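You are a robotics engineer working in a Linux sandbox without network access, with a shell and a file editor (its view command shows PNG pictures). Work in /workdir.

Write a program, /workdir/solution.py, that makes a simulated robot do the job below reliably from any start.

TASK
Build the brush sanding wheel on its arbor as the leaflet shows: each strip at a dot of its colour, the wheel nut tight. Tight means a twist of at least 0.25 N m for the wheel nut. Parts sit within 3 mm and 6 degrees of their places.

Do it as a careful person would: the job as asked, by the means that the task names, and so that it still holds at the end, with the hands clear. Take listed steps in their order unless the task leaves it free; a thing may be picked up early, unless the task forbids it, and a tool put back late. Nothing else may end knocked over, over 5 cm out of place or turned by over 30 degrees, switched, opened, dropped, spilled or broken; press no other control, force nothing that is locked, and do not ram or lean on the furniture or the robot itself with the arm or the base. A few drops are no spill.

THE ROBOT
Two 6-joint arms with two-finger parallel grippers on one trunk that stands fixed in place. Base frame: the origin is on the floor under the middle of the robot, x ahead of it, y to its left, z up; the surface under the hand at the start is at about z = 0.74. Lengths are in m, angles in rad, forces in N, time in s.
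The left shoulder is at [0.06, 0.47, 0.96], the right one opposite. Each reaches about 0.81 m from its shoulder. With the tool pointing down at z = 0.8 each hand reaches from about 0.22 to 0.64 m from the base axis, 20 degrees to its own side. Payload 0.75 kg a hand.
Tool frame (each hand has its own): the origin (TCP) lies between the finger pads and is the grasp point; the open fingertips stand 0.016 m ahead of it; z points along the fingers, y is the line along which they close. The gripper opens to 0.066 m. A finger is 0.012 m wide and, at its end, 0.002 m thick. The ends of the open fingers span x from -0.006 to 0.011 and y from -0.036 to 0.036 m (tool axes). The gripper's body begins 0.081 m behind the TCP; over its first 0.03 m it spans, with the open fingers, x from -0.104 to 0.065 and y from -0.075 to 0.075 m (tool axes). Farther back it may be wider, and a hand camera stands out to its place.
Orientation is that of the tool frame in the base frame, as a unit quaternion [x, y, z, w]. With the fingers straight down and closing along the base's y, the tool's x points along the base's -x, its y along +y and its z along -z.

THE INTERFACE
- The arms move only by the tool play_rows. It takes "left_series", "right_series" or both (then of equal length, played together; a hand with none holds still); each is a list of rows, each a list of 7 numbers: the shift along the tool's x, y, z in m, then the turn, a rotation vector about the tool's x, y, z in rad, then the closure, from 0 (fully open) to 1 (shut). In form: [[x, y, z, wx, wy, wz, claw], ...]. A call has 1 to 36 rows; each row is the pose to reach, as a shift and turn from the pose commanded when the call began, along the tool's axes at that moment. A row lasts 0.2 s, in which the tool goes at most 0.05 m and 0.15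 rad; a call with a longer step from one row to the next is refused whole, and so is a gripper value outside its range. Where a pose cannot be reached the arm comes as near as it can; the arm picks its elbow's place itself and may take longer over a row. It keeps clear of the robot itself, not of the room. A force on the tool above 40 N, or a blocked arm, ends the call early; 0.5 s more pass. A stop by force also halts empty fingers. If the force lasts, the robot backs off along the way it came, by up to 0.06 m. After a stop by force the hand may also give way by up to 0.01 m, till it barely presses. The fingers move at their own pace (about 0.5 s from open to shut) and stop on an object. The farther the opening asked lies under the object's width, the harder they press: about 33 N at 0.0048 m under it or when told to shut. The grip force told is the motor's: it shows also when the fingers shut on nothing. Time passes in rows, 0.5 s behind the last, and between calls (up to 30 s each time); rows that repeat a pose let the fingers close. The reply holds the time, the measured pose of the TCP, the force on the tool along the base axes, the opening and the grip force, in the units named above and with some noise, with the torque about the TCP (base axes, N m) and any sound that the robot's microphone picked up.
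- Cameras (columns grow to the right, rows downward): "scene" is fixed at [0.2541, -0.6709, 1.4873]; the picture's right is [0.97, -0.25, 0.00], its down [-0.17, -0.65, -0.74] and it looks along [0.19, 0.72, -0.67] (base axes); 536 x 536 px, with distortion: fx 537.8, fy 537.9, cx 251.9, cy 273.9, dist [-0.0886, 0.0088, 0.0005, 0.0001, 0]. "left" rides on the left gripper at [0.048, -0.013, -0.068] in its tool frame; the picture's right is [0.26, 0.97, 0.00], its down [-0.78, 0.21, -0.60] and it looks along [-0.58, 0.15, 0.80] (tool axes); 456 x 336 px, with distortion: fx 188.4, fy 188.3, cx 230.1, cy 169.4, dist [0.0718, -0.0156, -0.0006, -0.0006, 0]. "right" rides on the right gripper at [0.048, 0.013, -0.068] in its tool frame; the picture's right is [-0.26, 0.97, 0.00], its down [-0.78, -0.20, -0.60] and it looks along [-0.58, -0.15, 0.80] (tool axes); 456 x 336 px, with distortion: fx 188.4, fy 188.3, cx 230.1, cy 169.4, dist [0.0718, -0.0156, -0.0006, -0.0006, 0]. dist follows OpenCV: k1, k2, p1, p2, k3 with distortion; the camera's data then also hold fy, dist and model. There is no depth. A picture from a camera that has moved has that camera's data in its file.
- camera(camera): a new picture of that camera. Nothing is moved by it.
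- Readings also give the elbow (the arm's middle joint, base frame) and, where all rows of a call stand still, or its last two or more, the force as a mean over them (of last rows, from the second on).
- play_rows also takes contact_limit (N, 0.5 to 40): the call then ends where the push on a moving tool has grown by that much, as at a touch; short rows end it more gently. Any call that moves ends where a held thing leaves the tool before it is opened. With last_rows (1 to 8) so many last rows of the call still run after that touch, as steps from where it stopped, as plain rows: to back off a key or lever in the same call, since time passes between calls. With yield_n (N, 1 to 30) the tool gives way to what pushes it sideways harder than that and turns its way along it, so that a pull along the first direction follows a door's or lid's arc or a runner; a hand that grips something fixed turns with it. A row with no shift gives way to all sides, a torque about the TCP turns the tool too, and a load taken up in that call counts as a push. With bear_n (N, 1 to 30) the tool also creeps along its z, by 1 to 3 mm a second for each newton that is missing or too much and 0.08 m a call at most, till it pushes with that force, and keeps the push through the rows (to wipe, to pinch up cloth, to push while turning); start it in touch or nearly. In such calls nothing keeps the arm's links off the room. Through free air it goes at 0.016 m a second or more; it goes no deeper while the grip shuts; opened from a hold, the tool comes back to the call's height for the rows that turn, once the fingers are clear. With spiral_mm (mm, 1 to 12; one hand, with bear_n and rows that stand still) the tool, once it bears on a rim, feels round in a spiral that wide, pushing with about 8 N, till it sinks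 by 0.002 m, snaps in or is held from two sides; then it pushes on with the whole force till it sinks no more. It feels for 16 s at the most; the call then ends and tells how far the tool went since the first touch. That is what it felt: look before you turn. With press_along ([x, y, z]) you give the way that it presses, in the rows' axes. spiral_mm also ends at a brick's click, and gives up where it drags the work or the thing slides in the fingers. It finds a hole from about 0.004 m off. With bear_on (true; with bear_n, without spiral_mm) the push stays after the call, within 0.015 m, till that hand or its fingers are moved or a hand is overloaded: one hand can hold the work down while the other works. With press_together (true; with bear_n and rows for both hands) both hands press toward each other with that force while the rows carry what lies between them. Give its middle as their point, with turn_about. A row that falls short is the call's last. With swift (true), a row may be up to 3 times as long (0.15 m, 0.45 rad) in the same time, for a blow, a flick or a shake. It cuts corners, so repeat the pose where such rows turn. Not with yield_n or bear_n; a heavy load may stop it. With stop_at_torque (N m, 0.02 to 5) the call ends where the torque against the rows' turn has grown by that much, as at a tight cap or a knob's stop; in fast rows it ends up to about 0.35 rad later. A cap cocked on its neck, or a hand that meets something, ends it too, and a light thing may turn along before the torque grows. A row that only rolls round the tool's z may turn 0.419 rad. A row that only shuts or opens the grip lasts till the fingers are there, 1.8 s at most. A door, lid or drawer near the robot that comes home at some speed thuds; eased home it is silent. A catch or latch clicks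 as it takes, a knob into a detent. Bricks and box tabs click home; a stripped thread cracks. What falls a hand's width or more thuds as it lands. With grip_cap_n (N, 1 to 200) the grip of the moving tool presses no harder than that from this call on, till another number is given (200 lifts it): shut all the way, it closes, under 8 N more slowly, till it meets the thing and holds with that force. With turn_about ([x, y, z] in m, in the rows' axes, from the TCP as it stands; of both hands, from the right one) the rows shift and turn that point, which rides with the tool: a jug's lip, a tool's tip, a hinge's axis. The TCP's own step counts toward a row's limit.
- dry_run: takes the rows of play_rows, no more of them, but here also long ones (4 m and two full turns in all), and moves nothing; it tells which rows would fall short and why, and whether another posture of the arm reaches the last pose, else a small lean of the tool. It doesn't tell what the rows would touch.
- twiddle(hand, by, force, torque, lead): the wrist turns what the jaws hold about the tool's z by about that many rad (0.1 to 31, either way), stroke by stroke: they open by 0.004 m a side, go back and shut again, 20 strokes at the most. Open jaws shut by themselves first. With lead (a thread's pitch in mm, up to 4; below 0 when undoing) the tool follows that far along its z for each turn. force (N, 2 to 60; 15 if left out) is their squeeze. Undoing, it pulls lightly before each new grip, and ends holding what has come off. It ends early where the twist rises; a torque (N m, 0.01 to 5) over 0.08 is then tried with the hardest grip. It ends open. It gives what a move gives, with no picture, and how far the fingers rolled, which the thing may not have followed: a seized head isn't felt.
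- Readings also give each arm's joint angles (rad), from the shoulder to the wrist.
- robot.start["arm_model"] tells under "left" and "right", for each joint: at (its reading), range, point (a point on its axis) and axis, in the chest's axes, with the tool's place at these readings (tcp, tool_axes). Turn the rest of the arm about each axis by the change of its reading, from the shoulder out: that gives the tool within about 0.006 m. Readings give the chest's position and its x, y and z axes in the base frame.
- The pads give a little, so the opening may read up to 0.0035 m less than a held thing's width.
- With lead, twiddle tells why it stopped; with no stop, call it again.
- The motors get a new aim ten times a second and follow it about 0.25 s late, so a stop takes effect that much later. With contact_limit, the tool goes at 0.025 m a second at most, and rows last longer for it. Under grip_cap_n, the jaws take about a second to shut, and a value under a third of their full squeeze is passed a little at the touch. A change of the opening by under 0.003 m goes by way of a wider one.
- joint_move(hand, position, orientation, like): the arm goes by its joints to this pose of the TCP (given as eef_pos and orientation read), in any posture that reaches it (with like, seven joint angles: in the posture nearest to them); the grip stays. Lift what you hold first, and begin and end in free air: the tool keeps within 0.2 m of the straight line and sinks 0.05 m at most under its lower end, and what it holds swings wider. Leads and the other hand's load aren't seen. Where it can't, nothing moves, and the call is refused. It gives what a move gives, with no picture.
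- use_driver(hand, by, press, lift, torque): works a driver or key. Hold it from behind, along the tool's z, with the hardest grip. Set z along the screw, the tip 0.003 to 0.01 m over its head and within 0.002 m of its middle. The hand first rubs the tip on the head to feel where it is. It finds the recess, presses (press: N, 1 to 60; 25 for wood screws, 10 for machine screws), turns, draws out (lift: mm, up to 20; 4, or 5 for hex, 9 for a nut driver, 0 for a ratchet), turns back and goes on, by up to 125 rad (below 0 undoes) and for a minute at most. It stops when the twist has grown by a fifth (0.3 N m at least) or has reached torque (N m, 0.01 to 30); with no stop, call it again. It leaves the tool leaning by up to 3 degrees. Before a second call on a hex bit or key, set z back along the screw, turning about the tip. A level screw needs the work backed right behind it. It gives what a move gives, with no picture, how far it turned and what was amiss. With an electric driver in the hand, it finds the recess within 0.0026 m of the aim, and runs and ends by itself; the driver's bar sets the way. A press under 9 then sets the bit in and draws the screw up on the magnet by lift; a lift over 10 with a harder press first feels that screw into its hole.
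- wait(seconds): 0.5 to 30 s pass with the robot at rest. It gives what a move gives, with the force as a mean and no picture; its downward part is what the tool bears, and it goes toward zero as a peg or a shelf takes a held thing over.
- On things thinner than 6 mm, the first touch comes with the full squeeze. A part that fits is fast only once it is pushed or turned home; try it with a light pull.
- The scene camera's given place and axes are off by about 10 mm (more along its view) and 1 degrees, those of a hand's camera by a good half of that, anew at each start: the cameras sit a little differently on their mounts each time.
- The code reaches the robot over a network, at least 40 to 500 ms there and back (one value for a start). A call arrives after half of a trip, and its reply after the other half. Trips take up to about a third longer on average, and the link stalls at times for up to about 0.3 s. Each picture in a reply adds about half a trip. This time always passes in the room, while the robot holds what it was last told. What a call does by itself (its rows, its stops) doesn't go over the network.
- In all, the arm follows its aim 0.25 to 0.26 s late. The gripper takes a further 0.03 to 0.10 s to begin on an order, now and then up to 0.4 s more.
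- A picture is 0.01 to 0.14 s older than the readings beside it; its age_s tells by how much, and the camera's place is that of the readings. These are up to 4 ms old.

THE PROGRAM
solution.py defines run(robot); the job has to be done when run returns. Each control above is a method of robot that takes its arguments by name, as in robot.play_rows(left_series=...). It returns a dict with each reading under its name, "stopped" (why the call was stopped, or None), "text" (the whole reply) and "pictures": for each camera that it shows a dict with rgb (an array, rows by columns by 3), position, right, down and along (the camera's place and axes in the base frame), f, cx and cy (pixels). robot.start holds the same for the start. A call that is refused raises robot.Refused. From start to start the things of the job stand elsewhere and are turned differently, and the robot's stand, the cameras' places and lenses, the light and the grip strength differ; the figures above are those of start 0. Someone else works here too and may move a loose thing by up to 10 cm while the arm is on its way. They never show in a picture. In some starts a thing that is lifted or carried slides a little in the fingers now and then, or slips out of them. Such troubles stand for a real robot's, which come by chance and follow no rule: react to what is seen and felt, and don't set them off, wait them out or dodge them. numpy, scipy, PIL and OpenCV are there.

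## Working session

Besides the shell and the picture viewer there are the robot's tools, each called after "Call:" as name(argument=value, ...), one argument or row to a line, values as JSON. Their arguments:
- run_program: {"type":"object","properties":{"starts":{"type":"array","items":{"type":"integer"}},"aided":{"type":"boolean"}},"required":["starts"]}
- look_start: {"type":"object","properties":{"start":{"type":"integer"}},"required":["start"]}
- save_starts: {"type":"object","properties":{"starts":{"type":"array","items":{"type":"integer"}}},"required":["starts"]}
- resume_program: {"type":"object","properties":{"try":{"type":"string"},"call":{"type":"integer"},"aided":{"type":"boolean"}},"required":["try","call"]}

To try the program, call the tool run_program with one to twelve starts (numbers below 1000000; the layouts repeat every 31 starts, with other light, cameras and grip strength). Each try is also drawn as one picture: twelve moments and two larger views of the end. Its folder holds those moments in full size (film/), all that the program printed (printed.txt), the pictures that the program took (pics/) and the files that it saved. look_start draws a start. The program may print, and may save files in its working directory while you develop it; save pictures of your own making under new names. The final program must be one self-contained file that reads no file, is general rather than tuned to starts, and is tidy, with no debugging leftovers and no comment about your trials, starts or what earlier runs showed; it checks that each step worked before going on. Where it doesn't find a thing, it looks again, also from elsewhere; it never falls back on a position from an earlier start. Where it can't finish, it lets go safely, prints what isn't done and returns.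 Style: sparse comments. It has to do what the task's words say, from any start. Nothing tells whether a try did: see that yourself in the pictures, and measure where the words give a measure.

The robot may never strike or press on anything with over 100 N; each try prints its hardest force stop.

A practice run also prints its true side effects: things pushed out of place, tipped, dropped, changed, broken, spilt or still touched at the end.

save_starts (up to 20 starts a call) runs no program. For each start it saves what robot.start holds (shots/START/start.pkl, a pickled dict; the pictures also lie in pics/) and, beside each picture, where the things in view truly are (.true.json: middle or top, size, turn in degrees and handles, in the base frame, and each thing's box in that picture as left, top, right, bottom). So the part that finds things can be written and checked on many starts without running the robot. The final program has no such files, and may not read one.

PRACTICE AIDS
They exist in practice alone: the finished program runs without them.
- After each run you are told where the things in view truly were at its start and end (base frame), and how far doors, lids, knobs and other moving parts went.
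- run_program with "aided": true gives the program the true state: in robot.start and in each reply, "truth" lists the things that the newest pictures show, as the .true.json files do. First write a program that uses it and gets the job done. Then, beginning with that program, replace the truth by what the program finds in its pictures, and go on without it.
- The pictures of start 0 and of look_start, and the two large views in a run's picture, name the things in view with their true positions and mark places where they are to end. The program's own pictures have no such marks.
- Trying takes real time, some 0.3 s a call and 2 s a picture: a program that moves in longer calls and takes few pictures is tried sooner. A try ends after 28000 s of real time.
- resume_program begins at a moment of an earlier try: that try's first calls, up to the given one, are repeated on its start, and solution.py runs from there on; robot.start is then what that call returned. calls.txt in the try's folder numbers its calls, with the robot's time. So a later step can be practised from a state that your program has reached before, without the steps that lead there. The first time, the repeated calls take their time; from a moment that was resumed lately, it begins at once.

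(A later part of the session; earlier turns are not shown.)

```bash
cd /workdir && cat src/h_job.py src/i_run.py
```

```text
# ---------------------------------------------------------------- the job

STRIP_DEPTH = 0.025
PITCH, TIGHT, JUST_TIGHT = 1.5 * MM, 0.45, 0.3
PECKS = np.array([(0, 0), (0, 0), (1, 0), (-1, 0), (0, 1), (0, -1), (0, 0), (0, 0)])
WIDE_PECKS = np.r_[PECKS[:6], circle(1.8, 4, np.pi / 4)]


class Job(Handler):
    """The steps of the leaflet."""

    def insist(self, step, thing):
        """Does a step with a thing, and starts over after whatever goes wrong."""
        for _ in range(8):
            try:
                self.free_hands()
                return step(thing)
            except (Failed, self.robot.Refused) as trouble:
                print(f"Trying again: {trouble}.")
                thing.lose()
        raise Failed(f"the {thing.kind.name} could not be fitted")

    def attempt(self, thing, put, is_home):
        """Fits one part, and goes on only when it is seen in its place."""
        def fit(thing):
            if thing.goal is None or not is_home(thing):
                thing.goal = None
                put(thing)
                if not is_home(thing):
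                    thing.goal = None
                    raise Lost(f"the {thing.kind.name} is not in its place")
            thing.T, thing.fitted = thing.goal, True

        self.insist(fit, thing)

    def free_hands(self):
        for arm in self.arms:
            if arm.load:
                self.put_aside(arm)

    def sunk(self, arm, mouth):
        return mouth[2, 3] - (arm.T @ arm.load.held)[2, 3]

    def enter(self, arm, mouth, tolerance, gently=False):
        """Lowers the held thing's foot into a close fit; tells whether it went in."""
        held = arm.load.held
        goal = mouth @ inv(held)
        arm.reach(shift(z=0.004) @ goal, shift(z=0.01) @ goal, tolerance, 4, held[:3, 3])
        first, second = (-0.0045, -0.0095) if gently else (-0.008, -0.014)
        arm.press_on(shift(z=0.004) @ goal, shift(z=first) @ goal)
        if (0.002 if gently else -1) < self.sunk(arm, mouth) < 0.006:
            arm.press_on(shift(z=first) @ goal, shift(z=second) @ goal)
        return self.sunk(arm, mouth) >= min(0.006, 0.7 * (mouth[2, 3] - arm.load.goal[2, 3]))

    def close_look(self, arm, target, bearing=None, slant=0.7):
        """A picture from where the hand is, if that shows the target well, else from a better place."""
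        if arm and arm.shows(target, arm.T) > 0 and bearing is None:
            return arm.look()
        return self.look_at(target, 0.15, None, bearing, slant)

    # ---- collar, flanges and hub

    def slide_on(self, thing):
        seat = self.plate @ shift(z=self.stack)
        arm, grasp, seat = self.fetch(thing, [seat], STUD_TOP - self.stack + 0.025)
        mouth = shift(z=HEX_TOP - self.stack) @ seat
        self.carry(arm, shift(z=STUD_TOP - HEX_TOP + 0.008) @ mouth)
        thing.goal = seat
        for peck in WIDE_PECKS:
            self.check_square(arm)
            arm.line(shift(z=0.012) @ mouth @ inv(thing.held), 0.004)
            if self.enter(arm, mouth @ shift(*peck * MM), 0.7 * MM, thing.kind.round):
                break
            self.carry(arm, shift(z=0.008) @ mouth)
        else:
            raise Failed(f"the {thing.kind.name} does not go onto the arbor")
        with contextlib.suppress(Stopped):
            arm.line(shift(z=-0.003) @ seat @ inv(thing.held), 0.004)
        self.let_go(arm, grasp.opening)

    def is_seated(self, thing):
        """Whether the ring or hub is seen lying on the stack."""
        top = thing.goal[:3, 3] + thing.kind.block.top * UP
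        for bearing in (None, 0.75 * np.pi, 1.25 * np.pi):
            view = self.close_look(self.working, top, bearing)
            fit = sight(view, thing.kind, thing.goal, [0.003] * 3 + [0.04, 0.04, 0.02], 0.005, count=2)
            off = (inv(thing.goal) @ fit.world)[:3, 3]
            if fit.score > 0.42 and np.hypot(*off[:2]) < 0.003 and -0.003 < off[2] < 0.0015 and tilt_of(fit.world) < 0.06:
                return True
        return False

    def wheel_block(self):
        return Block(self.plate, HEX_TOP, 0.088, bottom=0.03)

    def stack_up(self, kind):
        thing = max(self.loose(kind), key=lambda t: self.pick_cost(t, added=[self.wheel_block()]))
        self.attempt(thing, self.slide_on, self.is_seated)
        self.stack += kind.block.top
        return thing

    def keep_handy(self, thing):
        """Stands a part aside if the full wheel would keep the hands from it."""
        self.get_at(thing)
        if self.pick_cost(thing, added=[self.wheel_block()]) > 3:
            self.move_aside(thing, self.wheel_block())

    # ---- strips

    def see_wheel(self, view, hub, guess=None):
        """The hub's pose as this picture has it, or None."""
        if view.arm.load:
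            view.blockers.append((view.arm.mount @ view.arm.load.held, view.arm.load.kind.shape.solids))
        if guess is None:
            fit = sight(view, WHEEL, hub.T, [0.003, 0.003, 0.002, 0.015, 0.015, 0.04], 0.003)
        else:
            fit = sight(view, WHEEL, guess, [0.0007] * 3 + [0.005, 0.005, 0.015])
        return fit.world if fit.score > 0.6 else guess

    def wheel_from_above(self, arm, hub, mouth):
        """With the strip held over the wheel, moves aside till the hub's top is well in view, and sights it."""
        top, over = apply(hub.T, level(circle(SLOT_RADIUS, 12), STRIP_HEIGHT)), shift(z=0.032) @ mouth
        tool = over @ inv(arm.load.held)
        moves = [shift(*far * heading(bearing_of(-tool[:3, 2])) + aside * mouth[:3, 0] + up * UP)
                 for far in np.arange(-0.02, 0.08, 0.01) for aside in (0, 0.015, 0.03) for up in (0, 0.015)]
        move = max(moves, key=lambda M: min(arm.shows(top, M @ tool), 0.85) - 5 * np.linalg.norm(M[:3, 3]) -
                   (arm.slack(M @ tool) < 0.03))
        self.carry(arm, move @ over)
        wheel = self.see_wheel(self.check_hold(arm), hub)
        arm.line(over @ inv(arm.load.held), 0.008)
        return hub.T if wheel is None else wheel

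    def is_caught(self, arm, T):
        """A light pull away from the hub tells a strip in its slot from one beside it."""
        goal = T @ inv(arm.load.held)
        before = arm.T @ arm.load.held
        with contextlib.suppress(Stopped):
            arm.line(shift(*0.008 * T[:3, 0]) @ goal, 0.001)
        moved = (arm.T @ arm.load.held - before)[:3, 3] @ T[:3, 0]
        arm.line(goal, 0.002)
        return moved < 0.0045

    def slot_in(self, strip, hub, slot):
        place = turn(slot * np.pi / 6) @ shift(SLOT_RADIUS, 0, STRIP_HEIGHT)
        arm, grasp, _ = self.fetch(strip, [hub.T @ place @ shift(z=-STRIP_DEPTH)], STRIP_DEPTH + 0.045)
        strip.goal = hub.T @ place @ shift(z=-STRIP_HEIGHT)
        for n, peck in enumerate(PECKS):
            if n % 2 == 0:
                wheel = self.wheel_from_above(arm, hub, hub.T @ place)
                arm.line(shift(z=0.015) @ wheel @ place @ inv(strip.held), 0.004)
            self.carry(arm, shift(z=0.008) @ wheel @ place)
            wheel = self.see_wheel(self.check_hold(arm), hub, wheel)
            if self.enter(arm, wheel @ place @ shift(*peck * MM), 0.7 * MM):
                deep = wheel @ place @ shift(z=-STRIP_DEPTH)
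                arm.line(deep @ inv(strip.held), 0.003)
                if self.sunk(arm, deep) > -0.015 and (grasp.width > 0.012 or self.is_caught(arm, deep)):
                    self.let_go(arm, grasp.opening)
                    return
            arm.line(shift(z=0.012) @ wheel @ place @ inv(strip.held), 0.004)
        raise Failed(f"the {strip.kind.name} does not go into its slot")

    def slot_state(self, strip, hub):
        """Whether the strip's colour shows in its slot, and whether it shows beside it, as when the strip stands proud."""
        colour = strip.kind.spots[0][2]
        place = turn(np.round(yaw_of(inv(hub.T) @ strip.goal) / (np.pi / 6)) * np.pi / 6) @ shift(SLOT_RADIUS, 0, STRIP_HEIGHT)
        points = apply(place, level([(0, -1), (0, 1), (-0.8, 0), (1, 0), (0, 5.7), (0, -5.7), (5, 4.8), (5, -4.8)], 0) * MM)
        for swing in (None, 1, -1, 0.5, -0.5):
            bearing = None if swing is None else np.pi + wrap(yaw_of(strip.goal) + np.pi / 2, np.pi) * swing
            view = self.close_look(self.working, apply(hub.T, points[0]), bearing)
            wheel = self.see_wheel(view, hub)
            if wheel is not None:
                P, eye = apply(inv(view.T) @ wheel, points), (inv(wheel) @ view.T)[:3, 3]
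                slant = apply(inv(place), eye)
                if view.sees(P).all() and not hidden(points, eye, WHEEL.shape.solids).any() and abs(slant[1]) > 0.25 * slant[2]:
                    shows = colour(view.sample(view.soft, view.project(P)) / view.white)
                    return shows[:4].sum() >= 3, shows[4:].sum() >= 1
        raise Failed("a slot of the hub cannot be seen")

    def push_home(self, strip):
        """Presses a strip that stands proud down with the shut fingertips."""
        touches = [Grasp(np.array([0.012, 0, STRIP_HEIGHT + 0.002]), toward, lean, 0.0)
                   for toward in np.arange(0, 360, 30) * DEG for lean in np.arange(15, 50, 10) * DEG]
        cost = self.hold_costs(strip, [strip.goal], 0.06, touches)[0][0]
        a, g = np.unravel_index(cost.argmin(), cost.shape)
        if not np.isfinite(cost[a, g]):
            raise Failed(f"no finger gets to the {strip.kind.name}")
        arm, goal = self.arms[a], strip.goal @ touches[g].T
        self.travel(arm, shift(z=0.055) @ goal, 0.001)
        arm.line(shift(z=-0.008) @ goal, 0.002)
        arm.line(shift(z=0.03) @ goal)
        arm.grip(OPEN)

    def is_slotted(self, strip, hub):
        for _ in range(3):
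            filled, proud = self.slot_state(strip, hub)
            if not (filled and proud):
                return filled
            self.push_home(strip)
        raise Failed(f"a {strip.kind.name} sticks in its slot")

    def next_strip(self, kind, hub, slots):
        """The strip and slot to do next, paired so that few strips need a change of hold."""
        strips = [strip for strip in self.loose(kind) if strip.T is not None]
        if not strips:
            return self.loose(kind)[0], slots[0]
        places = [hub.T @ turn(slot * np.pi / 6) @ shift(SLOT_RADIUS, 0, STRIP_HEIGHT - STRIP_DEPTH) for slot in slots]
        put = self.hold_costs(strips[0], places, STRIP_DEPTH + 0.045, kind.grasps)[0].clip(0, 50)
        pick = np.array([self.hold_costs(strip, [strip.T], 0.04, kind.grasps)[0] for strip in strips]).clip(0, 50)
        cost = np.minimum((pick + put).min((2, 3)), pick.min((2, 3)) + put.min((1, 2)) + 1.5 * REGRASP_COST)
        i, j = min(zip(*linear_sum_assignment(cost)), key=lambda pair: pick[pair[0]].min() + 3 * strips[pair[0]].T[0, 3])
        return strips[i], slots[j]

    def fill(self, kind, hub, slots):
        while slots:
            strip, slot = self.next_strip(kind, hub, slots)
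            self.attempt(strip, lambda s: self.slot_in(s, hub, slot), lambda s: self.is_slotted(s, hub))
            slots.remove(slot)

    # ---- the nut

    def sweep(self, arm, hold, most):
        """First and last turn about the arbor of a clockwise stroke that the hand can make in this hold."""
        axis = shift(*self.plate[:3, 3])
        turns = bearing_of(arm.shoulder - axis[:3, 3]) - bearing_of(-hold[:3, 2]) + np.arange(-72, 73, 2) * DEG
        poses = np.array([axis @ turn(a) @ hold for a in turns])
        ok = (arm.slack(poses) > 0.06) & (arm.slack(shift(z=0.02) @ poses) > 0.04)
        ok &= room(OPEN, poses, [self.leaflet]) > 0.01
        spans = [list(group) for good, group in itertools.groupby(range(len(turns)), ok.__getitem__) if good]
        span = max(spans, key=len, default=[len(turns) // 2])
        spare = max(turns[span[-1]] - turns[span[0]] - most, 0) / 2
        return turns[span[-1]] - spare, turns[span[0]] + spare

    def swing(self, arm, hold, first, last, step, sink=0.0, **options):
        turns = np.linspace(0, 1, int(abs(first - last) / step) + 2)[1:]
        axis = shift(*self.plate[:3, 3])
        poses = np.array([axis @ shift(z=-sink * t) @ turn(first + (last - first) * t) @ hold for t in turns])
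        arm.follow(list(arm.inverse(poses)), **options)

    def stroke(self, arm, hold, first, last, torque=TIGHT):
        """Turns the pinched nut clockwise; tells whether the twist stopped it."""
        try:
            self.swing(arm, hold, first, last, 0.075, (first - last) / (2 * np.pi) * PITCH, stop_at_torque=torque)
        except Stopped as stop:
            return "torque" in str(stop)
        return False

    def swing_back(self, arm, hold, first):
        now = first - wrap(first + bearing_of(-hold[:3, 2]) - bearing_of(-arm.T[:3, 2]) - 1) - 1
        self.swing(arm, hold, now, first, 0.12)

    def start_nut(self, nut):
        top = shift(*self.plate[:3, 3]) @ shift(z=STUD_TOP)
        arm, _, _ = self.fetch(nut, [top, top @ turn(18 * DEG)], 0.03)
        nut.goal = shift(z=self.stack - STUD_TOP) @ top
        for peck in PECKS:
            self.carry(arm, shift(z=0.016) @ top @ turn(self.sweep(arm, shift(z=STUD_TOP) @ inv(nut.held), 1.0)[0]))
            self.check_square(arm)
            hold = shift(z=STUD_TOP - 0.008) @ inv(nut.held)
            first, last = self.sweep(arm, hold, 1.0)
            goal = top @ shift(*1.5 * MM * peck) @ turn(first) @ inv(nut.held)
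            arm.reach(shift(z=0.005) @ goal, shift(z=0.011) @ goal, 0.8 * MM, 5, nut.held[:3, 3])
            arm.press_on(shift(z=0.005) @ goal, shift(z=-0.008) @ goal)
            pressed = self.sunk(arm, top)
            self.stroke(arm, hold, first, last)
            if max(pressed, self.sunk(arm, top)) > 2.5 * MM:
                return self.let_go(arm, OPEN)
            self.swing_back(arm, shift(z=0.004) @ hold, first)
            if not self.lift_out(arm):
                return self.let_go(arm, OPEN)
        raise Failed("the wheel nut does not go onto the stud")

    def screw_down(self, nut):
        """Turns a nut that sits on the stud till it is tight; tells whether it was there."""
        axis = self.plate[:3, 3]
        for bearing in (None, 0.8 * np.pi, 1.2 * np.pi):
            view = self.close_look(self.working, axis + (STUD_TOP + 0.01) * UP, bearing, 1.0)
            height = nut_height(view, axis, (self.stack - 0.006, STUD_TOP + 0.004), 0.04)
            if height is not None:
                break
        else:
            return False
        pinches = [Grasp(np.array([-0.006, 0, 0.011]), 0, lean * DEG, 0.043).T for lean in (30, 35, 40, 45)]
        arm, pinch = max(itertools.product(self.arms, pinches),
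                         key=lambda pair: np.subtract(*self.sweep(pair[0], shift(z=height) @ pair[1], np.pi)))
        first, last = self.sweep(arm, shift(z=height) @ pinch, 2.2)
        start = shift(*axis) @ shift(z=height) @ turn(first) @ pinch
        self.travel(arm, start @ shift(z=-STAND_OFF), OPEN)
        arm.line(start, 0.005)
        stops, mark, turned = 0, height, 0.0
        while stops < 2 and turned < 8 * np.pi:
            hold = shift(z=height) @ pinch
            if not 0.038 < arm.grip(0) < 0.05:
                self.let_go(arm, OPEN)
                raise Lost("the grip missed the nut")
            stopped = self.stroke(arm, shift(z=-0.003) @ hold, first, last, TIGHT if turned < 5 * np.pi else JUST_TIGHT)
            arm.grip(0.05, OPEN)
            self.swing_back(arm, hold, first)
            seen = nut_height(arm.look(), axis, (height - 0.006, height + 0.005), 0.01)
            height = (height + 3 * (seen or height)) / 4
            stops = stops + 1 if stopped and height < self.stack + 2 * MM else 0
            mark, turned = (height, 0.0) if height < mark - MM else (mark, turned + first - last)
        arm.line(arm.T @ shift(z=-STAND_OFF), 0.01)
        if stops < 2:
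            raise Failed("the wheel nut does not run down the thread" if height > self.stack + 2 * MM else
                         "the wheel nut does not get tight")
        return True

    def build(self):
        self.begin()
        self.take_stock()
        self.stack_up(COLLAR)
        self.stack_up(FLANGE)
        for thing in self.loose(FLANGE, NUT):
            self.insist(self.keep_handy, thing)
        hub = self.stack_up(HUB)
        hub.T = self.plate @ shift(z=self.stack - STRIP_HEIGHT)
        self.fill(COARSE, hub, [1, 3, 5, 7, 9, 11])
        self.fill(FINE, hub, [0, 2, 4, 6, 8, 10])
        self.stack_up(FLANGE)
        self.attempt(self.loose(NUT)[0], self.start_nut, self.screw_down)
        self.park()

    def give_up(self):
        """Puts down what a hand holds, and takes the hands away."""
        with contextlib.suppress(Failed, self.robot.Refused):
            self.free_hands()
        with contextlib.suppress(Failed, self.robot.Refused):
            for arm in self.arms:
                if arm.load or arm.width < OPEN - 0.004:
                    self.let_go(arm, OPEN)
            self.park()
def run(robot):
    job = Job(robot)
    try:
        job.build()
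        print("The wheel is built and its nut is tight.")
    except Exception as trouble:
        job.give_up()
        left = [thing.kind.name for thing in job.things if thing.kind is not RACK and not thing.fitted]
        print(f"Not finished: {trouble}. Still to be fitted: {', '.join(left) or 'everything'}.")
```

```bash
cd /workdir && cat src/f_cell.py src/d_arm.py
```

```text
# ---------------------------------------------------------------- moving among things

OVERVIEW = ((0.31, 0.42), (0.45, 0.44), (0.57, 0.44), (0.72, 0.36), (0.64, 0.18), (0.6, 0.04), (0.53, 0.24), (0.47, 0.1),
            (0.41, 0.27), (0.29, 0.24), (0.33, 0.06))


def room(opening, poses, blocks, carried=np.zeros((0, 3))):
    """For each pose of a hand, its least distance from the table and the blocks."""
    points, margins, solids = hand_bulk(round(opening, 4))
    P = np.r_[points, carried] @ poses[:, :3, :3].swapaxes(1, 2) + poses[:, None, :3, 3]
    least, balls = P[..., 2] - TABLE, []
    for block in blocks:
        near = block.distance(poses[:, :3, 3]) < 0.22
        if near.any():
            least[near] = np.minimum(least[near], block.distance(P[near]))
            balls += block.ridge()
    least = (least - np.r_[margins, np.zeros(len(carried))]).min(1)
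    if balls:
        balls = np.array(balls)
        B = (balls[:, :3] - poses[:, None, :3, 3]) @ poses[:, :3, :3]
        for planes in solids:
            least = np.minimum(least, ((B @ planes[:, :3].T + planes[:, 3]).max(2) - balls[:, 3]).min(1))
    return least


def joint_path(waypoints, pace):
    path = []
    for a, b in zip(waypoints, waypoints[1:]):
        n = int(np.linalg.norm((b - a) / [0.075, 0.075, 0.11, 0.13, 0.13, 0.14]) / pace) + 1
        if np.abs(b - a).max() > 1e-6:
            path += [a + (b - a) * k / n for k in range(1, n + 1)]
    return path


class Cell:
    """Both arms and what stands on the table."""

    def __init__(self, robot):
        self.robot = robot
        self.arms = [Arm(robot, "left"), Arm(robot, "right")]
        self.stand = Block(shift(), 0.91, half=(0.165, 1))
        self.leaflet = Block(shift(0.92, 0, TABLE), 0.29, half=(0.28, 1))
        self.plate, self.arbor, self.things, self.unknown, self.stack = None, [], [], [], PLATE_TOP
        self.working, self.barred, self.overviews = None, [], 0

    def blocks(self, *ignored):
        return ([self.stand, self.leaflet] + [block for block in self.unknown if block not in ignored] + self.arbor +
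                [thing.block() for thing in self.things if thing not in ignored and thing.T is not None])

    @staticmethod
    def rest_angles(arm):
        return arm.inverse(pose(leaning(np.pi, 0), (0.3, -0.52 * arm.sign, 1.0)))

    def begin(self):
        for arm in self.arms[::-1]:
            arm.jump(self.rest_angles(arm))

    def park(self):
        if self.working:
            self.travel(self.working, self.working.forward(self.rest_angles(self.working)))
            self.working = None

    def travel(self, arm, T, opening=None):
        """Takes the hand to T. Near full stretch the joints' friction can read as an overload; it then goes on slowly."""
        if self.working is not arm:
            self.park()
            self.working = arm
        for pace in (1, 0.25, 0.2, 0.15):
            try:
                return arm.follow(self.way_to(arm, T, opening, pace), opening)
            except Stopped as stop:
                if pace == 0.15 or arm.q[2] > STRETCHED or "force" not in str(stop):
                    raise

    def way_to(self, arm, T, opening, pace):
        """A path of the joints that takes the hand to T, over whatever is in the way."""
        carried = apply(arm.load.held, arm.load.kind.points) if arm.load else np.zeros((0, 3))
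        a, b, blocks, best = arm.q, arm.inverse(T), self.blocks(arm.load), None
        for first, second in sorted(itertools.product((0, 0.06, 0.14, 0.25, 0.4), repeat=2), key=sum):
            path = joint_path([a, a - [0, first, 0, 0, 0, 0], b - [0, second, 0, 0, 0, 0], b], pace) or [b]
            poses = np.array([arm.forward(q) for q in [a] + [q for p, r in zip([a] + path, path) for q in ((p + r) / 2, r)]])
            free = room(max(arm.width, opening or 0), poses, blocks, carried)
            ends = [free[k] + 0.25 * np.linalg.norm(poses[:, :3, 3] - poses[k, :3, 3], axis=1) for k in (0, -1)]
            lack = (np.minimum(np.minimum(*ends) - 2 * MM, 0.025) - free).max()
            if best is None or lack < best[0] - 2 * MM:
                best = lack, path
            if lack <= 0:
                break
        return best[1]

    def viewpoint(self, target, distance, arms=None, bearing=None, slant=0.2):
        """An arm and a pose from which its camera sees the target, as nearly as can be from the bearing and slant."""
        options = []
        for arm in arms or self.arms:
            home = bearing_of(arm.shoulder - target)
            grid = list(itertools.product(home + np.arange(-80, 81, 16) * DEG, np.arange(-0.5, 1.15, 0.1)))
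            poses = np.array([arm.aim(target, toward, lean, distance) for toward, lean in grid])
            towards, leans = np.array(grid).T
            free = room(OPEN, poses, self.blocks())
            cost = 2 * np.abs(leans + 0.28 - slant) + 0.5 * np.abs(wrap(towards - (home if bearing is None else bearing)))
            cost += 0.3 * (arm is not self.working) + 1000 * np.maximum(0.03 - free, 0) + 1000 * (arm.slack(poses) < 0.04)
            options.append((cost.min(), arm.side, arm, poses[cost.argmin()]))
        cost, _, arm, T = min(options)
        return (arm, T) if cost < 12 else (None, None)

    def look_at(self, target, distance, arms=None, bearing=None, slant=0.2):
        for more in (0, 0.04, 0.08, 0.14, 0.2):
            arm, T = self.viewpoint(np.asarray(target, float), distance + more, arms, bearing, slant)
            if arm:
                self.travel(arm, T, None if arm.load else OPEN)
                return arm.look()
        raise Failed("no way to look at a place")

    def cover(self, view, *ignored):
        """Lets the known things hide what lies behind them in this view."""
        known = [(self.plate, PLATE)] + [(thing.T, thing.kind.shape) for thing in self.things
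                                         if thing not in ignored and thing.T is not None]
        view.blockers[1:] = [(inv(view.T) @ T, shape.solids) for T, shape in known if gap(view.T, T)[0] < 0.45]
        return view

    def overview(self):
        """Pictures of the whole table, each time from another side."""
        swing = (0, 0.3, -0.7, 0.7, -0.3)[self.overviews % 5]
        self.overviews += 1
        return [self.look_at((x, 0.03 - y * arm.sign, TABLE), 0.3, [arm], np.pi + arm.sign * swing, 0.2 + 0.15 * abs(swing))
                for arm in self.arms for x, y in OVERVIEW]

    def survey(self):
        """Looks over the table, finds the arbor's plate, and calibrates both arms on it."""
        self.arbor, self.things, self.unknown = [], [], [Block(shift(z=TABLE), 0.14, half=(2, 2))]
        for arm in self.arms:
            arm.offsets = np.zeros(6)
        views = self.overview()
        for arm in self.arms:
            arm.fit_mount([view for view in views if view.arm is arm])
        self.plate = find_plate(views)
        self.unknown = [Block(shift(z=TABLE), 0.075, half=(2, 2)), Block(self.plate, STUD_TOP + 0.01, 0.03)]
        close = []
        for arm in self.arms[::-1]:
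            home = bearing_of(arm.shoulder - self.plate[:3, 3])
            for swing, slant in ((-1.1, 1.0), (-0.5, 0.5), (0.1, 1.0), (0.6, 0.5), (1.1, 1.0)):
                close.append(self.look_at(self.plate[:3, 3] + 0.03 * UP, 0.22, [arm], home + swing, slant))
        for radius, across, angle in ((0.03, 0.03, 0.08), (0.005, 0.01, 0.02), (0.003, 0.01, 0.02)):
            sigma = [across] * 3 + [angle] * 3
            fits = [(view, refine(view, PLATE, self.plate, sigma, radius, (0.96, 1, 1.04))[0]) for view in close + views]
            sightings = [(view.arm, view.q, fit) for view, fit in fits if fit.score > 0.6 and fit.count > 150]
            self.plate, misses = calibrate(self.arms, sightings, self.plate)
            for view in close + views:
                view.arm.place(view)
        for arm in self.arms:
            if sum(a is arm and miss < 3 for (a, _, _), miss in zip(sightings, misses)) < 3:
                raise Failed(f"the {arm.side} camera does not find the arbor's plate")
        self.arbor = [Block(self.plate, PLATE_TOP, 0.012, (0.048, 0.048)), Block(self.plate, HEX_TOP, 0.01),
                      Block(self.plate, STUD_TOP, 0.006)]
        self.arbor += [Block(self.plate @ shift(*bolt), PLATE_TOP + 0.008, 0.008)
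                       for bolt in itertools.product((-0.045, 0.045), repeat=2)]
        leaflet = find_leaflet(views, self.plate)
        if leaflet is not None:
            self.leaflet = Block(leaflet @ pose(rot_y(0.514)) @ shift(0.1), 0.29, half=(0.103, 0.23), bottom=-0.1)
        return close + views
# ---------------------------------------------------------------- arms

UPPER_ARM, FOREARM, HAND, ELBOW_BEND = 0.30585, 0.3, 0.1997, 0.1963
JOINT_LOW = np.array([-2.95, -1.7, ELBOW_BEND + 0.3, -2.6, 0.25, -2.95])
JOINT_HIGH = np.array([2.95, 1.15, 2.9, 2.6, 2.1, 2.95])
PADS = shift(0.0045, 0, 0.001)
BACK_OFF = np.array([5, 9, 10, 12, 12, 12]) * 1e-3
HELD_UP = 12 * MM
STRETCHED = 0.9


@functools.lru_cache(maxsize=64)
def hand_bulk(opening):
    """Points on the fingers and the gripper's body, the room that each needs, and the same as convex solids."""
    back = np.array([0, 6, 12, 19, 27, 36, 46, 58, 70, 84.0])
    faces = ((0.1 * back, np.minimum(4.8 + 0.37 * back, 28)),
             (np.minimum(2.1 + 0.43 * back, 42), np.minimum(4.8 + 0.2 * back, 28)))
    fingers = np.concatenate([np.c_[a * half, side * (opening / MM / 2 + y), 16 - back]
                              for y, half in faces for a in (-1, 0, 1) for side in (-1, 1)])
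    body = np.array([(x, y, z) for x in (-108, -85, -65, -45, -22, 0, 22, 42, 61) for y in np.linspace(-75, 75, 9)
                     for z in (-81, -125) if abs(y) < 40 or -70 < x < 50], float)
    boxes = (((-113, 66), (-42, 42), (-76, -130)), ((-70, 47), (-80, 80), (-76, -130)), ((30, 66), (-35, 35), (-67, -130)),
             ((-45, 45), (-45, 45), (-130, -240)))
    solids = [fingers[side * fingers[:, 1] > 0] for side in (-1, 1)] + [list(itertools.product(*box)) for box in boxes]
    return (np.r_[fingers, body] * MM, np.r_[0.02 * (16 - fingers[:, 2]), np.full(len(body), 5.0)] * MM,
            [hull(np.array(corners) * MM) for corners in solids])


class Arm:
    """One arm, steered in true tool poses: joint offsets and the camera's mount are measured, friction is fed forward."""

    def __init__(self, robot, side):
        self.robot, self.side = robot, side
        self.sign = -1 if side == "left" else 1
        self.shoulder = np.array([0.06, -0.47 * self.sign, 0.96])
        self.offsets = np.zeros(6)
        self.trim = np.zeros((3, 6))
        self.take(robot.start)
        self.command, self.closure, self.way = None, 0.0, np.zeros(6)
        view = View(robot.start["pictures"][side])
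        self.lens, self.given_mount = (view.f, view.c), inv(view.given) @ self.read
        self.mount = self.given_mount @ PADS
        self.load, self.grasp = None, None

    def take(self, reply):
        side = self.side
        self.read = pose(Rotation.from_quat(reply[side + "_orientation"]).as_matrix(), reply[side + "_eef_pos"])
        self.width = reply[side + "_gripper_width"]
        self.reply = reply

    def forward(self, q):
        a, b = q[1] + ELBOW_BEND, q[1] + q[2]
        base = rot_z(self.sign * q[0])
        wrist = self.shoulder + base @ [UPPER_ARM * np.sin(a) + FOREARM * np.sin(b), 0,
                                        UPPER_ARM * np.cos(a) + FOREARM * np.cos(b)]
        R = base @ rot_y(b) @ rot_z(self.sign * q[3]) @ rot_y(q[4]) @ rot_z(self.sign * q[5])
        return pose(R, wrist + HAND * R[:, 2]) @ PADS

    def inverse(self, T):
        """Joint angles for one pose or a stack of them; beyond reach the elbow comes out straight."""
        T = T @ inv(PADS)
        w = T[..., :3, 3] - HAND * T[..., :3, 2] - self.shoulder
        bend = np.arccos(np.clip(((w ** 2).sum(-1) - UPPER_ARM ** 2 - FOREARM ** 2) / (2 * UPPER_ARM * FOREARM), -1, 1))
        bearing = np.arctan2(w[..., 1], w[..., 0])
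        a = np.arctan2(np.hypot(w[..., 0], w[..., 1]), w[..., 2]) - np.arctan2(FOREARM * np.sin(bend),
                                                                              UPPER_ARM + FOREARM * np.cos(bend))
        base = Rotation.from_euler("ZY", np.stack([bearing, a + bend], -1).reshape(-1, 2)).as_matrix()
        M = base.reshape(T.shape[:-2] + (3, 3)).swapaxes(-1, -2) @ T[..., :3, :3]
        return np.stack([self.sign * bearing, a - ELBOW_BEND, bend + ELBOW_BEND,
                         self.sign * np.arctan2(M[..., 1, 2], M[..., 0, 2]), np.arccos(np.clip(M[..., 2, 2], -1, 1)),
                         self.sign * np.arctan2(M[..., 2, 1], -M[..., 2, 0])], -1)

    def slack(self, T):
        """How far the joints stay from their limits at these poses (rad)."""
        q = self.inverse(T)
        return np.minimum(q - JOINT_LOW, JOINT_HIGH - q).min(-1)

    @property
    def q(self):
        return self.inverse(self.read @ PADS) + self.offsets

    @property
    def T(self):
        return self.forward(self.q)

    def lag(self, q, way):
        """Where the joints come to rest beside their command after moving each way (-1, 0, 1)."""
        lever = np.linalg.norm((self.forward(q)[:3, 3] - self.shoulder)[:2]) / 0.57
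        sag = np.array([0, 0.0195 * lever, 0.007, 0, 0.003, 0])
        friction = np.array([0.002, 0.0135 * lever, 0.007, 0.003, 0.003, 0.002])
        trim = np.where(way == 0, (self.trim[1] + self.trim[2]) / 2, self.trim[way.astype(int), np.arange(6)])
        return sag - friction * way + trim

    def order(self, q, way):
        return self.forward(q - self.offsets - self.lag(q, way)) @ inv(PADS)

    def jump(self, q):
        """A joint move; afterwards the commanded pose is known again."""
        C = self.order(q, np.sign(q - self.q) * (np.abs(q - self.q) > 0.002))
        self.take(self.robot.joint_move(hand=self.side, position=C[:3, 3].tolist(),
                                        orientation=Rotation.from_matrix(C[:3, :3]).as_quat().tolist(),
                                        like=np.insert(q - self.offsets, 2, 0).tolist()))
        self.command = self.read if self.reply["stopped"] else C

    def regain(self):
        """After a call that ended early, commands the pose at which the arm stands."""
        try:
            self.jump(self.q)
        except self.robot.Refused:
            self.command = self.read

    def play(self, orders, openings=None, **options):
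        rows, last = [], self.command
        for C, closure in zip(orders, [1 - o / OPEN for o in openings] if openings else [self.closure] * len(orders)):
            far, angle = gap(last, C)
            n = int(max(far / 0.048, angle / 0.145)) + 1
            rows += [(blend(last, C, k / n), closure) for k in range(1, n + 1)]
            last = C
        for i in range(0, len(rows), 36):
            series = [[*to_vec(inv(self.command) @ C).tolist(), float(c)] for C, c in rows[i:i + 36]]
            self.take(self.robot.play_rows(**{self.side + "_series": series}, **options))
            self.command, self.closure = rows[i:i + 36][-1]
            why = self.reply["stopped"] or next((v for k, v in self.reply.items() if "out of reach" in k), None)
            if why:
                self.regain()
            if self.load and (self.width < 0.4 * self.grasp.width or "left the tool" in (why or "")):
                raise Lost(f"the {self.release().kind.name} slipped out of the fingers")
            if why:
                raise Stopped(f"the {self.side} arm {why}")

    def release(self):
        thing, self.load = self.load, None
        thing.T = self.T @ thing.held
        return thing

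    def orders(self, path):
        out, last, way = [], self.q, np.zeros(6)
        for q in path:
            moved = np.abs(q - last) > 0.0012
            way, last = np.where(moved, np.sign(q - last), way), np.where(moved, q, last)
            out.append(self.order(q, way))
        return out

    def follow(self, path, opening=None, **options):
        self.play(self.orders(path), None if opening is None else [opening] * len(path), **options)

    def straight(self, A, B, step):
        far, angle = gap(A, B)
        n = int(max(far / step, angle / 0.11)) + 1
        return list(self.inverse(np.array([blend(A, B, k / n) for k in range(1, n + 1)])))

    def line(self, T, step=0.015):
        self.follow(self.straight(self.T, T, step))

    def run_in(self, T, start, rows):
        """Eases into T from start with every joint first backed off, so that friction holds each by a like amount."""
        path = self.inverse(np.array([blend(start, T, 1 - (1 - k / rows) ** 1.4) for k in range(rows + 1)]))
        self.way = way = np.where(path[-1] < path[0], -1.0, 1.0)
        self.play([self.order(path[0] - way * BACK_OFF, -way)] * 2 + [self.order(q, way) for q in path])

    def learn(self, T, gain):
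        """Takes the miss of a run into T as a correction for the next runs."""
        where, miss = (self.way.astype(int), np.arange(6)), np.clip(self.q - self.inverse(T), -0.012, 0.012)
        if gap(self.T, T)[0] < HELD_UP:
            self.trim[where] = np.clip(self.trim[where] + gain * miss, -0.025, 0.025)

    def near(self, T, start, rows=5):
        self.run_in(T, start, rows)
        self.learn(T, 0.2)

    def reach(self, T, start, tolerance, tries, point=(0, 0, 0)):
        """Runs in till the point (tool frame) is where it lies at pose T, in height less exactly; returns the miss."""
        for _ in range(tries):
            self.run_in(T, start, 16)
            miss = np.linalg.norm((apply(self.T, point) - apply(T, point)) * [1, 1, 0.25])
            self.learn(T, 0.45)
            if miss < tolerance:
                break
        return miss

    def press_on(self, A, B, step=0.6 * MM):
        """Carries the last run on from pose A to pose B."""
        self.play([self.order(q, self.way) for q in self.straight(A, B, step)])

    def grip(self, *openings):
        self.play([self.command] * len(openings), [min(opening, OPEN) for opening in openings])
        return self.width

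    def look(self):
        view = View(self.robot.camera(camera=self.side)["pictures"][self.side])
        view.arm, view.width = self, self.width
        view.q = self.inverse(view.given @ self.given_mount @ PADS)
        self.place(view)
        return view

    def place(self, view):
        view.tool = self.forward(view.q + self.offsets)
        view.T = view.tool @ inv(self.mount)
        view.blockers = [(self.mount, finger_shape(view.width).solids)]

    def shows(self, points, T):
        """The share of the points that would lie well inside the picture, clear of fingers and load, with the tool at T."""
        P = apply(self.mount @ inv(T), np.atleast_2d(points))
        u, v = (P[:, :2] / np.maximum(P[:, 2:], 1e-3) * self.lens[0] + self.lens[1]).T
        ok = (0.04 < P[:, 2]) & (P[:, 2] < 0.2) & (25 < v) & (v < self.lens[1][1]) & (25 < u) & (u < 2 * self.lens[1][0] - 25)
        if self.load:
            F = inv(self.mount @ self.load.held)
            ok &= ~hidden(apply(F, P), F[:3, 3], self.load.kind.shape.solids, 2 * MM)
        return ok.mean()

    def aim(self, target, toward, lean, distance, above=0.35):
        """The tool pose that shows the target at this distance, so far above the picture's middle (rad)."""
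        camera = inv(self.mount)
        ray = unit(rot_y(above) @ (camera[:3, 2] * [1, 0.6, 1]))
        R = leaning(toward, lean)
        return pose(R, np.asarray(target) - R @ (camera[:3, 3] + ray * distance))

    def fit_mount(self, views):
        prior, held = self.given_mount @ PADS, np.diag(np.array([0.006] * 3 + [0.008] * 3) ** -2)
        best = Fit(prior)
        for view in views:
            view.blockers, shape = [], finger_shape(view.width)
            shape.solids = []
            if best.score > 0.9:
                continue

            def nearness(T):
                offset, clear = match_edges(view, *shape.visible(view, T)[1:], 8)
                return -(clear * np.exp(-(offset / 5) ** 2)).mean()

            starts = sorted((prior @ shift(*d) for d in itertools.product(np.arange(-15, 16, 5) * MM, repeat=3)), key=nearness)
            best = max([best] + [fit_edges(view, shape, T, prior, held, (12, 9, 6, 4, 3, 2, 1.5)) for T in starts[:6]],
                       key=lambda fit: fit.score)
        if best.score < 0.6:
            raise Failed(f"the {self.side} camera does not show its fingers")
        T = best.T
        for view in views:
            shape = finger_shape(view.width)
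            shape.solids = []
            fit = fit_edges(view, shape, T, prior, held, (3, 2, 1.5, 1.5))
            if fit.score > 0.8:
                T, prior, held = fit.T, fit.T, held + fit.info / len(views)
        self.mount = T
        for view in views:
            self.place(view)
```

```bash
cd /workdir && grep -n "class Thing" -A45 src/*.py | cut -d- -f3- | head -80; grep -n "lose()" src/*.py; cat summ.py; cat cut.sh
```

```text
src/c_models.py:285:class Thing:
    """A part at pose T (None while unknown or in a hand); held is its pose in the tool's frame, goal where it is headed."""

    def __init__(self, kind, T=None):
        self.kind, self.T, self.held = kind, T, None
        self.last_place, self.rack, self.goal, self.fitted = None, None, None, False

    def lose(self):
        if self.T is not None:
            self.last_place, self.T = self.T[:3, 3], None

    def block(self):
        return self.kind.block.at(self.T)

    def fallen(self):
        return self.T is not None and tilt_of(self.T) > 0.3

    def grasps(self):
        return self.kind.grasps + self.kind.lying_grasps if self.fallen() else self.kind.grasps
src/g_handle.py:84:                thing.lose()
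src/g_handle.py:187:                thing.lose()
src/g_handle.py:206:            thing.lose()
src/h_job.py:20:                thing.lose()
import sys,re,glob
for d in sorted(sum((glob.glob(f'/workdir/runs/{a}') for a in sys.argv[1:]),[])):
    L=open(d+'/out.txt').read().split('\n'); cur=['##'+d.split('/')[-1]]; n=0
    for i,l in enumerate(L):
        s=l.strip(); nx=L[i+1].strip() if i+1<len(L) else ''
        if s.startswith('>route'):
            m=re.match(r'= \((\S+) (\w)\w+ g\((.*?)\) \[.*?\] \[(.*?)\] (\w+)',nx)
            if m and (float(m[1])>5.7 or m[3].split(',')[0] in('180','-180')): cur.append('%s%s:%.1f'%(m[2],m[3],float(m[1])))
            elif m and m[5]=='None': cur.append('~')
        if s.startswith('>enter'): n+=1
        if s.startswith('>is_caught') and 'False' in nx: cur.append('NOTCAUGHT')
        for k in ('push_home','make_room','put_aside','search'):
            if s.startswith('>'+k): cur.append(k.upper())
        if s.startswith('PRINT'): cur.append('\n   L%d %s'%(i+1,s[20:130]))
        if s.startswith('== checkpoint'): cur.append(s.split()[2]+('(E%d)'%n if n>1 else '')); n=0
        if re.match(r'\S*(Error|Failed|Refused|Exception)',l): cur.append('\n   '+l[:150])
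    print(*cur,'|',L[-2])
sed -n $2,$3p runs/$1/out.txt | grep -v ">sunk\|check_hold\|get_at\|= False\|= True" | cut -c1-130 | awk '/miss \[/{m=$0; next} {if(m){print m; m=""} print}' | sed 's/^ *//; s/0.0007 True//; s/\[0.0 0.0 0.0 //g; s/, .up.*//' | uniq | paste -sd'|'
```

```bash
cd /workdir && ls runs | tail -30; d=$(ls -d runs/039*2009* 2>/dev/null); echo $d; grep -n "screw_down\|stroke\|PRINT" $d/out.txt | tail -60 | cut -c1-200
```

```text
034_start1002
034_start1003
034_start1004
034_start1005
034_start1006
034_start1007
034_start1008
034_start1009
034_start1010
034_start1011
035_start1001
035_start1007
035_start1008
035_start1010
036_start1007
037_start1007
038_start1007
039_start2003
039_start2004
039_start2005
039_start2006
039_start2007
039_start2008
039_start2009
039_start2010
039_start2011
039_start2012
039_start2013
039_start2014
040_start2007
runs/039_start2009
533:  >stroke left [3.0 -0.5 140.4 -162] 2.597 1.597 @503 t1398
537: >screw_down wheel nut @506 t1405
539:  >stroke left [4.3 -0.0 138.5 180] 3.46 1.296 0.45 @510 t1416
542:  >stroke left [4.3 -0.0 139.8 180] 3.46 1.296 0.45 @515 t1431
545:  >stroke left [4.3 -0.0 139.8 180] 3.46 1.296 0.45 @520 t1449
548:  >stroke left [4.3 -0.0 139.3 180] 3.46 1.296 0.45 @525 t1464
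551:  >stroke left [4.3 -0.0 138.5 180] 3.46 1.296 0.45 @530 t1479
554:  >stroke left [4.3 -0.0 137.8 180] 3.46 1.296 0.45 @535 t1495
557:  >stroke left [4.3 -0.0 137.4 180] 3.46 1.296 0.45 @540 t1512
560:  >stroke left [4.3 -0.0 136.8 180] 3.46 1.296 0.45 @545 t1530
563:  >stroke left [4.3 -0.0 136.3 180] 3.46 1.296 0.45 @550 t1545
566:  >stroke left [4.3 -0.0 135.3 180] 3.46 1.296 0.45 @555 t1563
569:  >stroke left [4.3 -0.0 134.9 180] 3.46 1.296 0.45 @560 t1577
572:  >stroke left [4.3 -0.0 134.2 180] 3.46 1.296 0.45 @565 t1592
575:  >stroke left [4.3 -0.0 133.4 180] 3.46 1.296 0.45 @570 t1607
578:  >stroke left [4.3 -0.0 133.1 180] 3.46 1.296 0.45 @575 t1623
581:  >stroke left [4.3 -0.0 132.3 180] 3.46 1.296 0.45 @580 t1640
584:  >stroke left [4.3 -0.0 131.8 180] 3.46 1.296 0.45 @585 t1657
587:  >stroke left [4.3 -0.0 131.2 180] 3.46 1.296 0.45 @590 t1674
590:  >stroke left [4.3 -0.0 130.8 180] 3.46 1.296 0.45 @595 t1693
594:  >stroke left [4.3 -0.0 130.6 180] 3.46 1.296 0.45 @601 t1702
598:  >stroke left [4.3 -0.0 130.6 180] 3.46 1.296 0.45 @607 t1712
602:  >stroke left [4.3 -0.0 130.4 180] 3.46 1.296 0.45 @613 t1721
606:  >stroke left [4.3 -0.0 130.3 180] 3.46 1.296 0.45 @619 t1730
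610:  >stroke left [4.3 -0.0 130.6 180] 3.46 1.296 0.45 @625 t1738
614:  >stroke left [4.3 -0.0 130.8 180] 3.46 1.296 0.45 @631 t1745
618:  >stroke left [4.3 -0.0 130.8 180] 3.46 1.296 0.3 @637 t1754
622:  >stroke left [4.3 -0.0 130.6 180] 3.46 1.296 0.3 @643 t1763
626:  >stroke left [4.3 -0.0 130.8 180] 3.46 1.296 0.3 @649 t1770
630:  >stroke left [4.3 -0.0 130.6 180] 3.46 1.296 0.3 @655 t1780
635:PRINT Trying again: the wheel nut does not get tight.
636: >screw_down wheel nut @661 t1786
638:  >stroke left [4.3 -0.0 130.8 180] 3.46 1.296 0.45 @665 t1792
642:  >stroke left [4.3 -0.0 130.6 180] 3.46 1.296 0.45 @671 t1800
646:  >stroke left [4.3 -0.0 130.6 180] 3.46 1.296 0.45 @677 t1807
652:PRINT The wheel is built and its nut is tight.
```

```bash
cd /workdir && sed -n 586,655p runs/039_start2009/out.txt | cut -c1-260; ls runs/039_start2009; cat exp/rec.py
```

```text
  nut height 110.8
  >stroke left [4.3 -0.0 131.2 180] 3.46 1.296 0.45 @590 t1674
   = False
  nut height 110.4
  >stroke left [4.3 -0.0 130.8 180] 3.46 1.296 0.45 @595 t1693
   >regain @596 t1696
   = True
  nut height 110.3
  >stroke left [4.3 -0.0 130.6 180] 3.46 1.296 0.45 @601 t1702
   >regain @602 t1706
   = False
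  nut height 110.4
  >stroke left [4.3 -0.0 130.6 180] 3.46 1.296 0.45 @607 t1712
   >regain @608 t1715
   = False
  nut height 110.1
  >stroke left [4.3 -0.0 130.4 180] 3.46 1.296 0.45 @613 t1721
   >regain @614 t1724
   = False
  nut height 109.9
  >stroke left [4.3 -0.0 130.3 180] 3.46 1.296 0.45 @619 t1730
   >regain @620 t1732
   = False
  nut height 110.5
  >stroke left [4.3 -0.0 130.6 180] 3.46 1.296 0.45 @625 t1738
   >regain @626 t1740
   = True
  nut height 110.6
  >stroke left [4.3 -0.0 130.8 180] 3.46 1.296 0.45 @631 t1745
   >regain @632 t1748
   = False
  nut height 110.6
  >stroke left [4.3 -0.0 130.8 180] 3.46 1.296 0.3 @637 t1754
   >regain @638 t1757
   = False
  nut height 110.3
  >stroke left [4.3 -0.0 130.6 180] 3.46 1.296 0.3 @643 t1763
   >regain @644 t1764
   = True
  nut height 110.6
  >stroke left [4.3 -0.0 130.8 180] 3.46 1.296 0.3 @649 t1770
   >regain @650 t1773
   = False
  nut height 110.3
  >stroke left [4.3 -0.0 130.6 180] 3.46 1.296 0.3 @655 t1780
   >regain @656 t1781
   = True
  nut height 110.4
  ! Failed the wheel nut does not get tight
PRINT Trying again: the wheel nut does not get tight.
 >screw_down wheel nut @661 t1786
  nut height 110.5
  >stroke left [4.3 -0.0 130.8 180] 3.46 1.296 0.45 @665 t1792
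   >regain @666 t1794
   = False
  nut height 110.2
  >stroke left [4.3 -0.0 130.6 180] 3.46 1.296 0.45 @671 t1800
   >regain @672 t1802
   = True
  nut height 110.3
  >stroke left [4.3 -0.0 130.6 180] 3.46 1.296 0.45 @677 t1807
   >regain @678 t1808
   = True
  nut height 110.6
  = True
== checkpoint w17 call 683 t 1813.8
PRINT The wheel is built and its nut is tight.
real 2359 cpu 113 robot 1820.8
calls.txt
film
film.png
log.pkl
out.txt
pics
printed.txt
solution.py
import pickle as _pk, time as _time, traceback as _tb, functools as _ft
np.set_printoptions(linewidth=200,suppress=True,precision=1)
_out=open('out.txt','w',buffering=1); _R=[None]
def say(*a): _out.write(' '.join(map(str,a))+'\n')
class Rec:
    def __init__(s,r): s.r=r; s.start=r.start; s.Refused=r.Refused; s.log=[]; s.pics=[]; s.tag=''; s.last=r.start; s.extra={'fits':[],'start':r.start}; s.n0=0; _R[0]=s
    def __getattr__(s,n):
        def f(**kw):
            rep=getattr(s.r,n)(**kw)
            if n=='camera':
                p=rep['pictures'][kw['camera']]
                s.pics.append(dict(p,tag=s.tag,cam=kw['camera'],call=s.n0+len(s.log)+1,truth=rep.get('truth'),state={k:v for k,v in s.last.items() if k not in('pictures','text','truth','arm_model')}))
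            elif 't' in rep: s.last=rep
            s.log.append((n,kw,{k:v for k,v in rep.items() if k not in('pictures','truth')},s.tag))
            return rep
        return f
    def save(s): _pk.dump({'log':s.log,'pics':s.pics,'extra':s.extra},open('log.pkl','wb'))
_KINDS={k.name:k for k in (COLLAR,FLANGE,HUB,NUT,COARSE,FINE,RACK,WHEEL)}
def _enc(o,job):
    if isinstance(o,Kind): return ('K',o.name)
    if isinstance(o,Thing): return ('T',job.things.index(o))
    if isinstance(o,Arm): return ('A',job.arms.index(o))
    if isinstance(o,Block): return ('B',dict(o.__dict__))
    if isinstance(o,Grasp): return ('G',dict(o.__dict__))
    if isinstance(o,list): return ('L',[_enc(x,job) for x in o])
    return ('V',o)
def _dec(e,job):
    k,v=e
    if k=='K': return _KINDS[v]
    if k=='T': return job.things[v]
    if k=='A': return job.arms[v]
    if k=='B': b=Block.__new__(Block); b.__dict__.update(v); return b
    if k=='G': b=Grasp.__new__(Grasp); b.press=0; b.__dict__.update(v); return b
    if k=='L': return [_dec(x,job) for x in v]
    return v
def checkpoint(job,name):
    r=_R[0]; E=lambda o,skip=():{k:_enc(v,job) for k,v in o.__dict__.items() if k not in skip+('robot','reply','sightings')}
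    st=dict(job=E(job,('arms','things')),arms=[E(a) for a in job.arms],things=[E(t) for t in job.things],call=r.n0+len(r.log),t=r.last['t'],q=r.last['left_joint angles']+r.last['right_joint angles'])
    r.extra.setdefault('cp',{})[name]=st; r.extra.update(plate=job.plate,offsets=[a.offsets for a in job.arms],mounts=[a.mount for a in job.arms],given=[a.given_mount for a in job.arms])
    say('== checkpoint',name,'call',st['call'],'t',st['t'])
def restore(r,run,name):
    st=_pk.load(open(f'/workdir/runs/{run}/log.pkl','rb'))['extra']['cp'][name]
    job=Job.__new__(Job); job.robot=r; job.arms=[Arm.__new__(Arm) for _ in st['arms']]; job.things=[Thing(None) for _ in st['things']]
    job.barred=[]; job.overviews=1
    for o,d in [(job,st['job'])]+list(zip(job.arms,st['arms']))+list(zip(job.things,st['things'])): o.__dict__.update({k:_dec(v,job) for k,v in d.items()})
    for a in job.arms: a.robot=r
    r.n0=st['call']; rep=r.wait(seconds=0.5)
    say('restored',st['t'],rep['t'],np.abs(np.array(rep['left_joint angles']+rep['right_joint angles'])-st['q']).max())
    for a in job.arms: a.take(rep)
    return job
def _short(v):
    if isinstance(v,Thing): return v.kind.name
    if isinstance(v,Kind): return v.name
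    if isinstance(v,Arm): return v.side
    if isinstance(v,Grasp): return 'g(%d,%d)'%(np.arctan2(-v.T[1,2],-v.T[0,2])/DEG,round(np.arccos(-v.T[2,2])/DEG))
    if isinstance(v,np.ndarray) and v.shape==(4,4): return '[%.1f %.1f %.1f %.0f]'%(*v[:3,3]*1000,yaw_of(v)/DEG)
    if isinstance(v,(bool,np.bool_,int,np.integer,str)) or v is None: return str(v)
    if isinstance(v,(float,np.floating)): return '%.4g'%v
    if isinstance(v,tuple): return '('+' '.join(map(_short,v))+')'
    return '.'
_depth=[0]
def trace(cls,*names):
    for n in names:
        def w(f,n):
            def g(self,*a,**k):
                r=_R[0]; old=r.tag; r.tag=n; say(' '*_depth[0]+f'>{n}',*map(_short,a),f"@{r.n0+len(r.log)} t{r.last['t']:.0f}"); _depth[0]+=1
                try:
                    res=f(self,*a,**k)
                    if _short(res) not in('None','.'): say(' '*_depth[0]+'=',_short(res))
                    return res
                except Exception as e: say(' '*_depth[0]+'!',type(e).__name__,e); raise
                finally: _depth[0]-=1; r.tag=old
            return g
        if hasattr(cls,n): setattr(cls,n,w(getattr(cls,n),n))
_sight=sight; _quiet=[0]
def sight(view,kind,guess,*a,**k):
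    f=_sight(view,kind,guess,*a,**k)
    if not _quiet[0]:
        _R[0].extra['fits'].append((view.n,kind.name,inv(view.T)@guess,f.T,f.score))
        if _R[0].tag=='check_hold': return f
        say(' '*_depth[0]+f'see#{view.n}',kind.name,'%.2f'%f.score,f.count,to_vec(inv(guess)@f.world)*1000)
    return f
def _hush(f):
    def g(*a,**k):
        _quiet[0]+=1
        try: return f(*a,**k)
        finally: _quiet[0]-=1
    return g
for _n in ('find_round','find_racks','confirm','find_toppled'):
    if _n in globals(): globals()[_n]=_hush(globals()[_n])
_look=Arm.look
def _l(s): v=_look(s); v.n=len(_R[0].pics)-1; return v
Arm.look=_l
_learn=Arm.learn
def _le(s,T,g):
    p=s.load.held[:3,3] if s.load else np.zeros(3)
    if g>0.3: say(' '*_depth[0]+'miss',(apply(s.T,p)-apply(T,p))*1000)
    _learn(s,T,g)
Arm.learn=_le
_ch=Job.check_hold
def _c(s,arm):
    h=arm.load.held; n=len(_R[0].extra['fits'])
    try: return _ch(s,arm)
    finally:
        F=_R[0].extra['fits'][n:]
        if arm.load: say(' '*_depth[0]+'held#%d'%F[0][0],len(F),'best %.2f'%max(f[4] for f in F),to_vec(inv(h)@arm.load.held)*1000)
Job.check_hold=_c
_sp=Job.spot
def _s(s,v,t):
    r=_sp(s,v,t); say(' '*_depth[0]+'spotted',len(v),t.T is not None and (apply(t.T,t.kind.middle)*1000,'up',t.T[2,:3]*10,'x',t.T[:3,0]*10)); return r
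Job.spot=_s
trace(Arm,'regain')
trace(Job,'attempt','route','pick','set_down','check_hold','enter','sunk','slide_on','slot_in','is_caught','slot_state','is_seated','push_home','start_nut','screw_down','stroke','search','spot','put_aside','make_room','move_aside','lift_out')
_att=Job.attempt
def _a(s,t,*a):
    _att(s,t,*a); checkpoint(s,t.kind.name[0]+str(sum(x.fitted for x in s.things)))
Job.attempt=_a
_ts=Job.take_stock
def _t(s):
    _ts(s); checkpoint(s,'stock')
    for t in s.things:
        if t.rack is None: say(t.kind.name,_short(t.T))
    say('plate',_short(s.plate),[a.offsets*1000 for a in s.arms])
Job.take_stock=_t
_nh=nut_height
def nut_height(*a):
    h=_nh(*a); say(' '*_depth[0]+'nut height',h and round(h*1000,1)); return h
print=lambda *a: say('PRINT',*a)
def resume(r,cases):
    """cases: (run, checkpoint, call, function)"""
    for run,cp,call,f in cases:
        L=_pk.load(open(f'/workdir/runs/{run}/log.pkl','rb')); c0=L['extra']['cp'][cp]['call']; n0=L['extra'].get('n0',0)
        reps=[c for c in L['log'][:(call or c0)-n0] if c[0]!='camera']
        if abs(reps[-1][2]['t']-r.start.get('t',reps[-1][2]['t']))<2.5 and (not 'left_eef_pos' in r.start or np.allclose(reps[-1][2]['left_eef_pos']+reps[-1][2]['right_eef_pos'],list(r.start['left_eef_pos'])+list(r.start['right_eef_pos']),atol=0.002)): break
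    else: raise Exception('no case')
    job=restore(r,run,cp); r.n0=r.extra['n0']=call or c0
    if call:
        for a in job.arms:
            a.closure=1-min(a.width,OPEN)/OPEN; a.regain()
        job.working=max(job.arms,key=lambda a:np.abs(a.q-job.rest_angles(a)).max())
    say('case',run,cp,call); checkpoint(job,'resumed'); f(job)
trace(Job,'drag','get_at','keep_handy')
```

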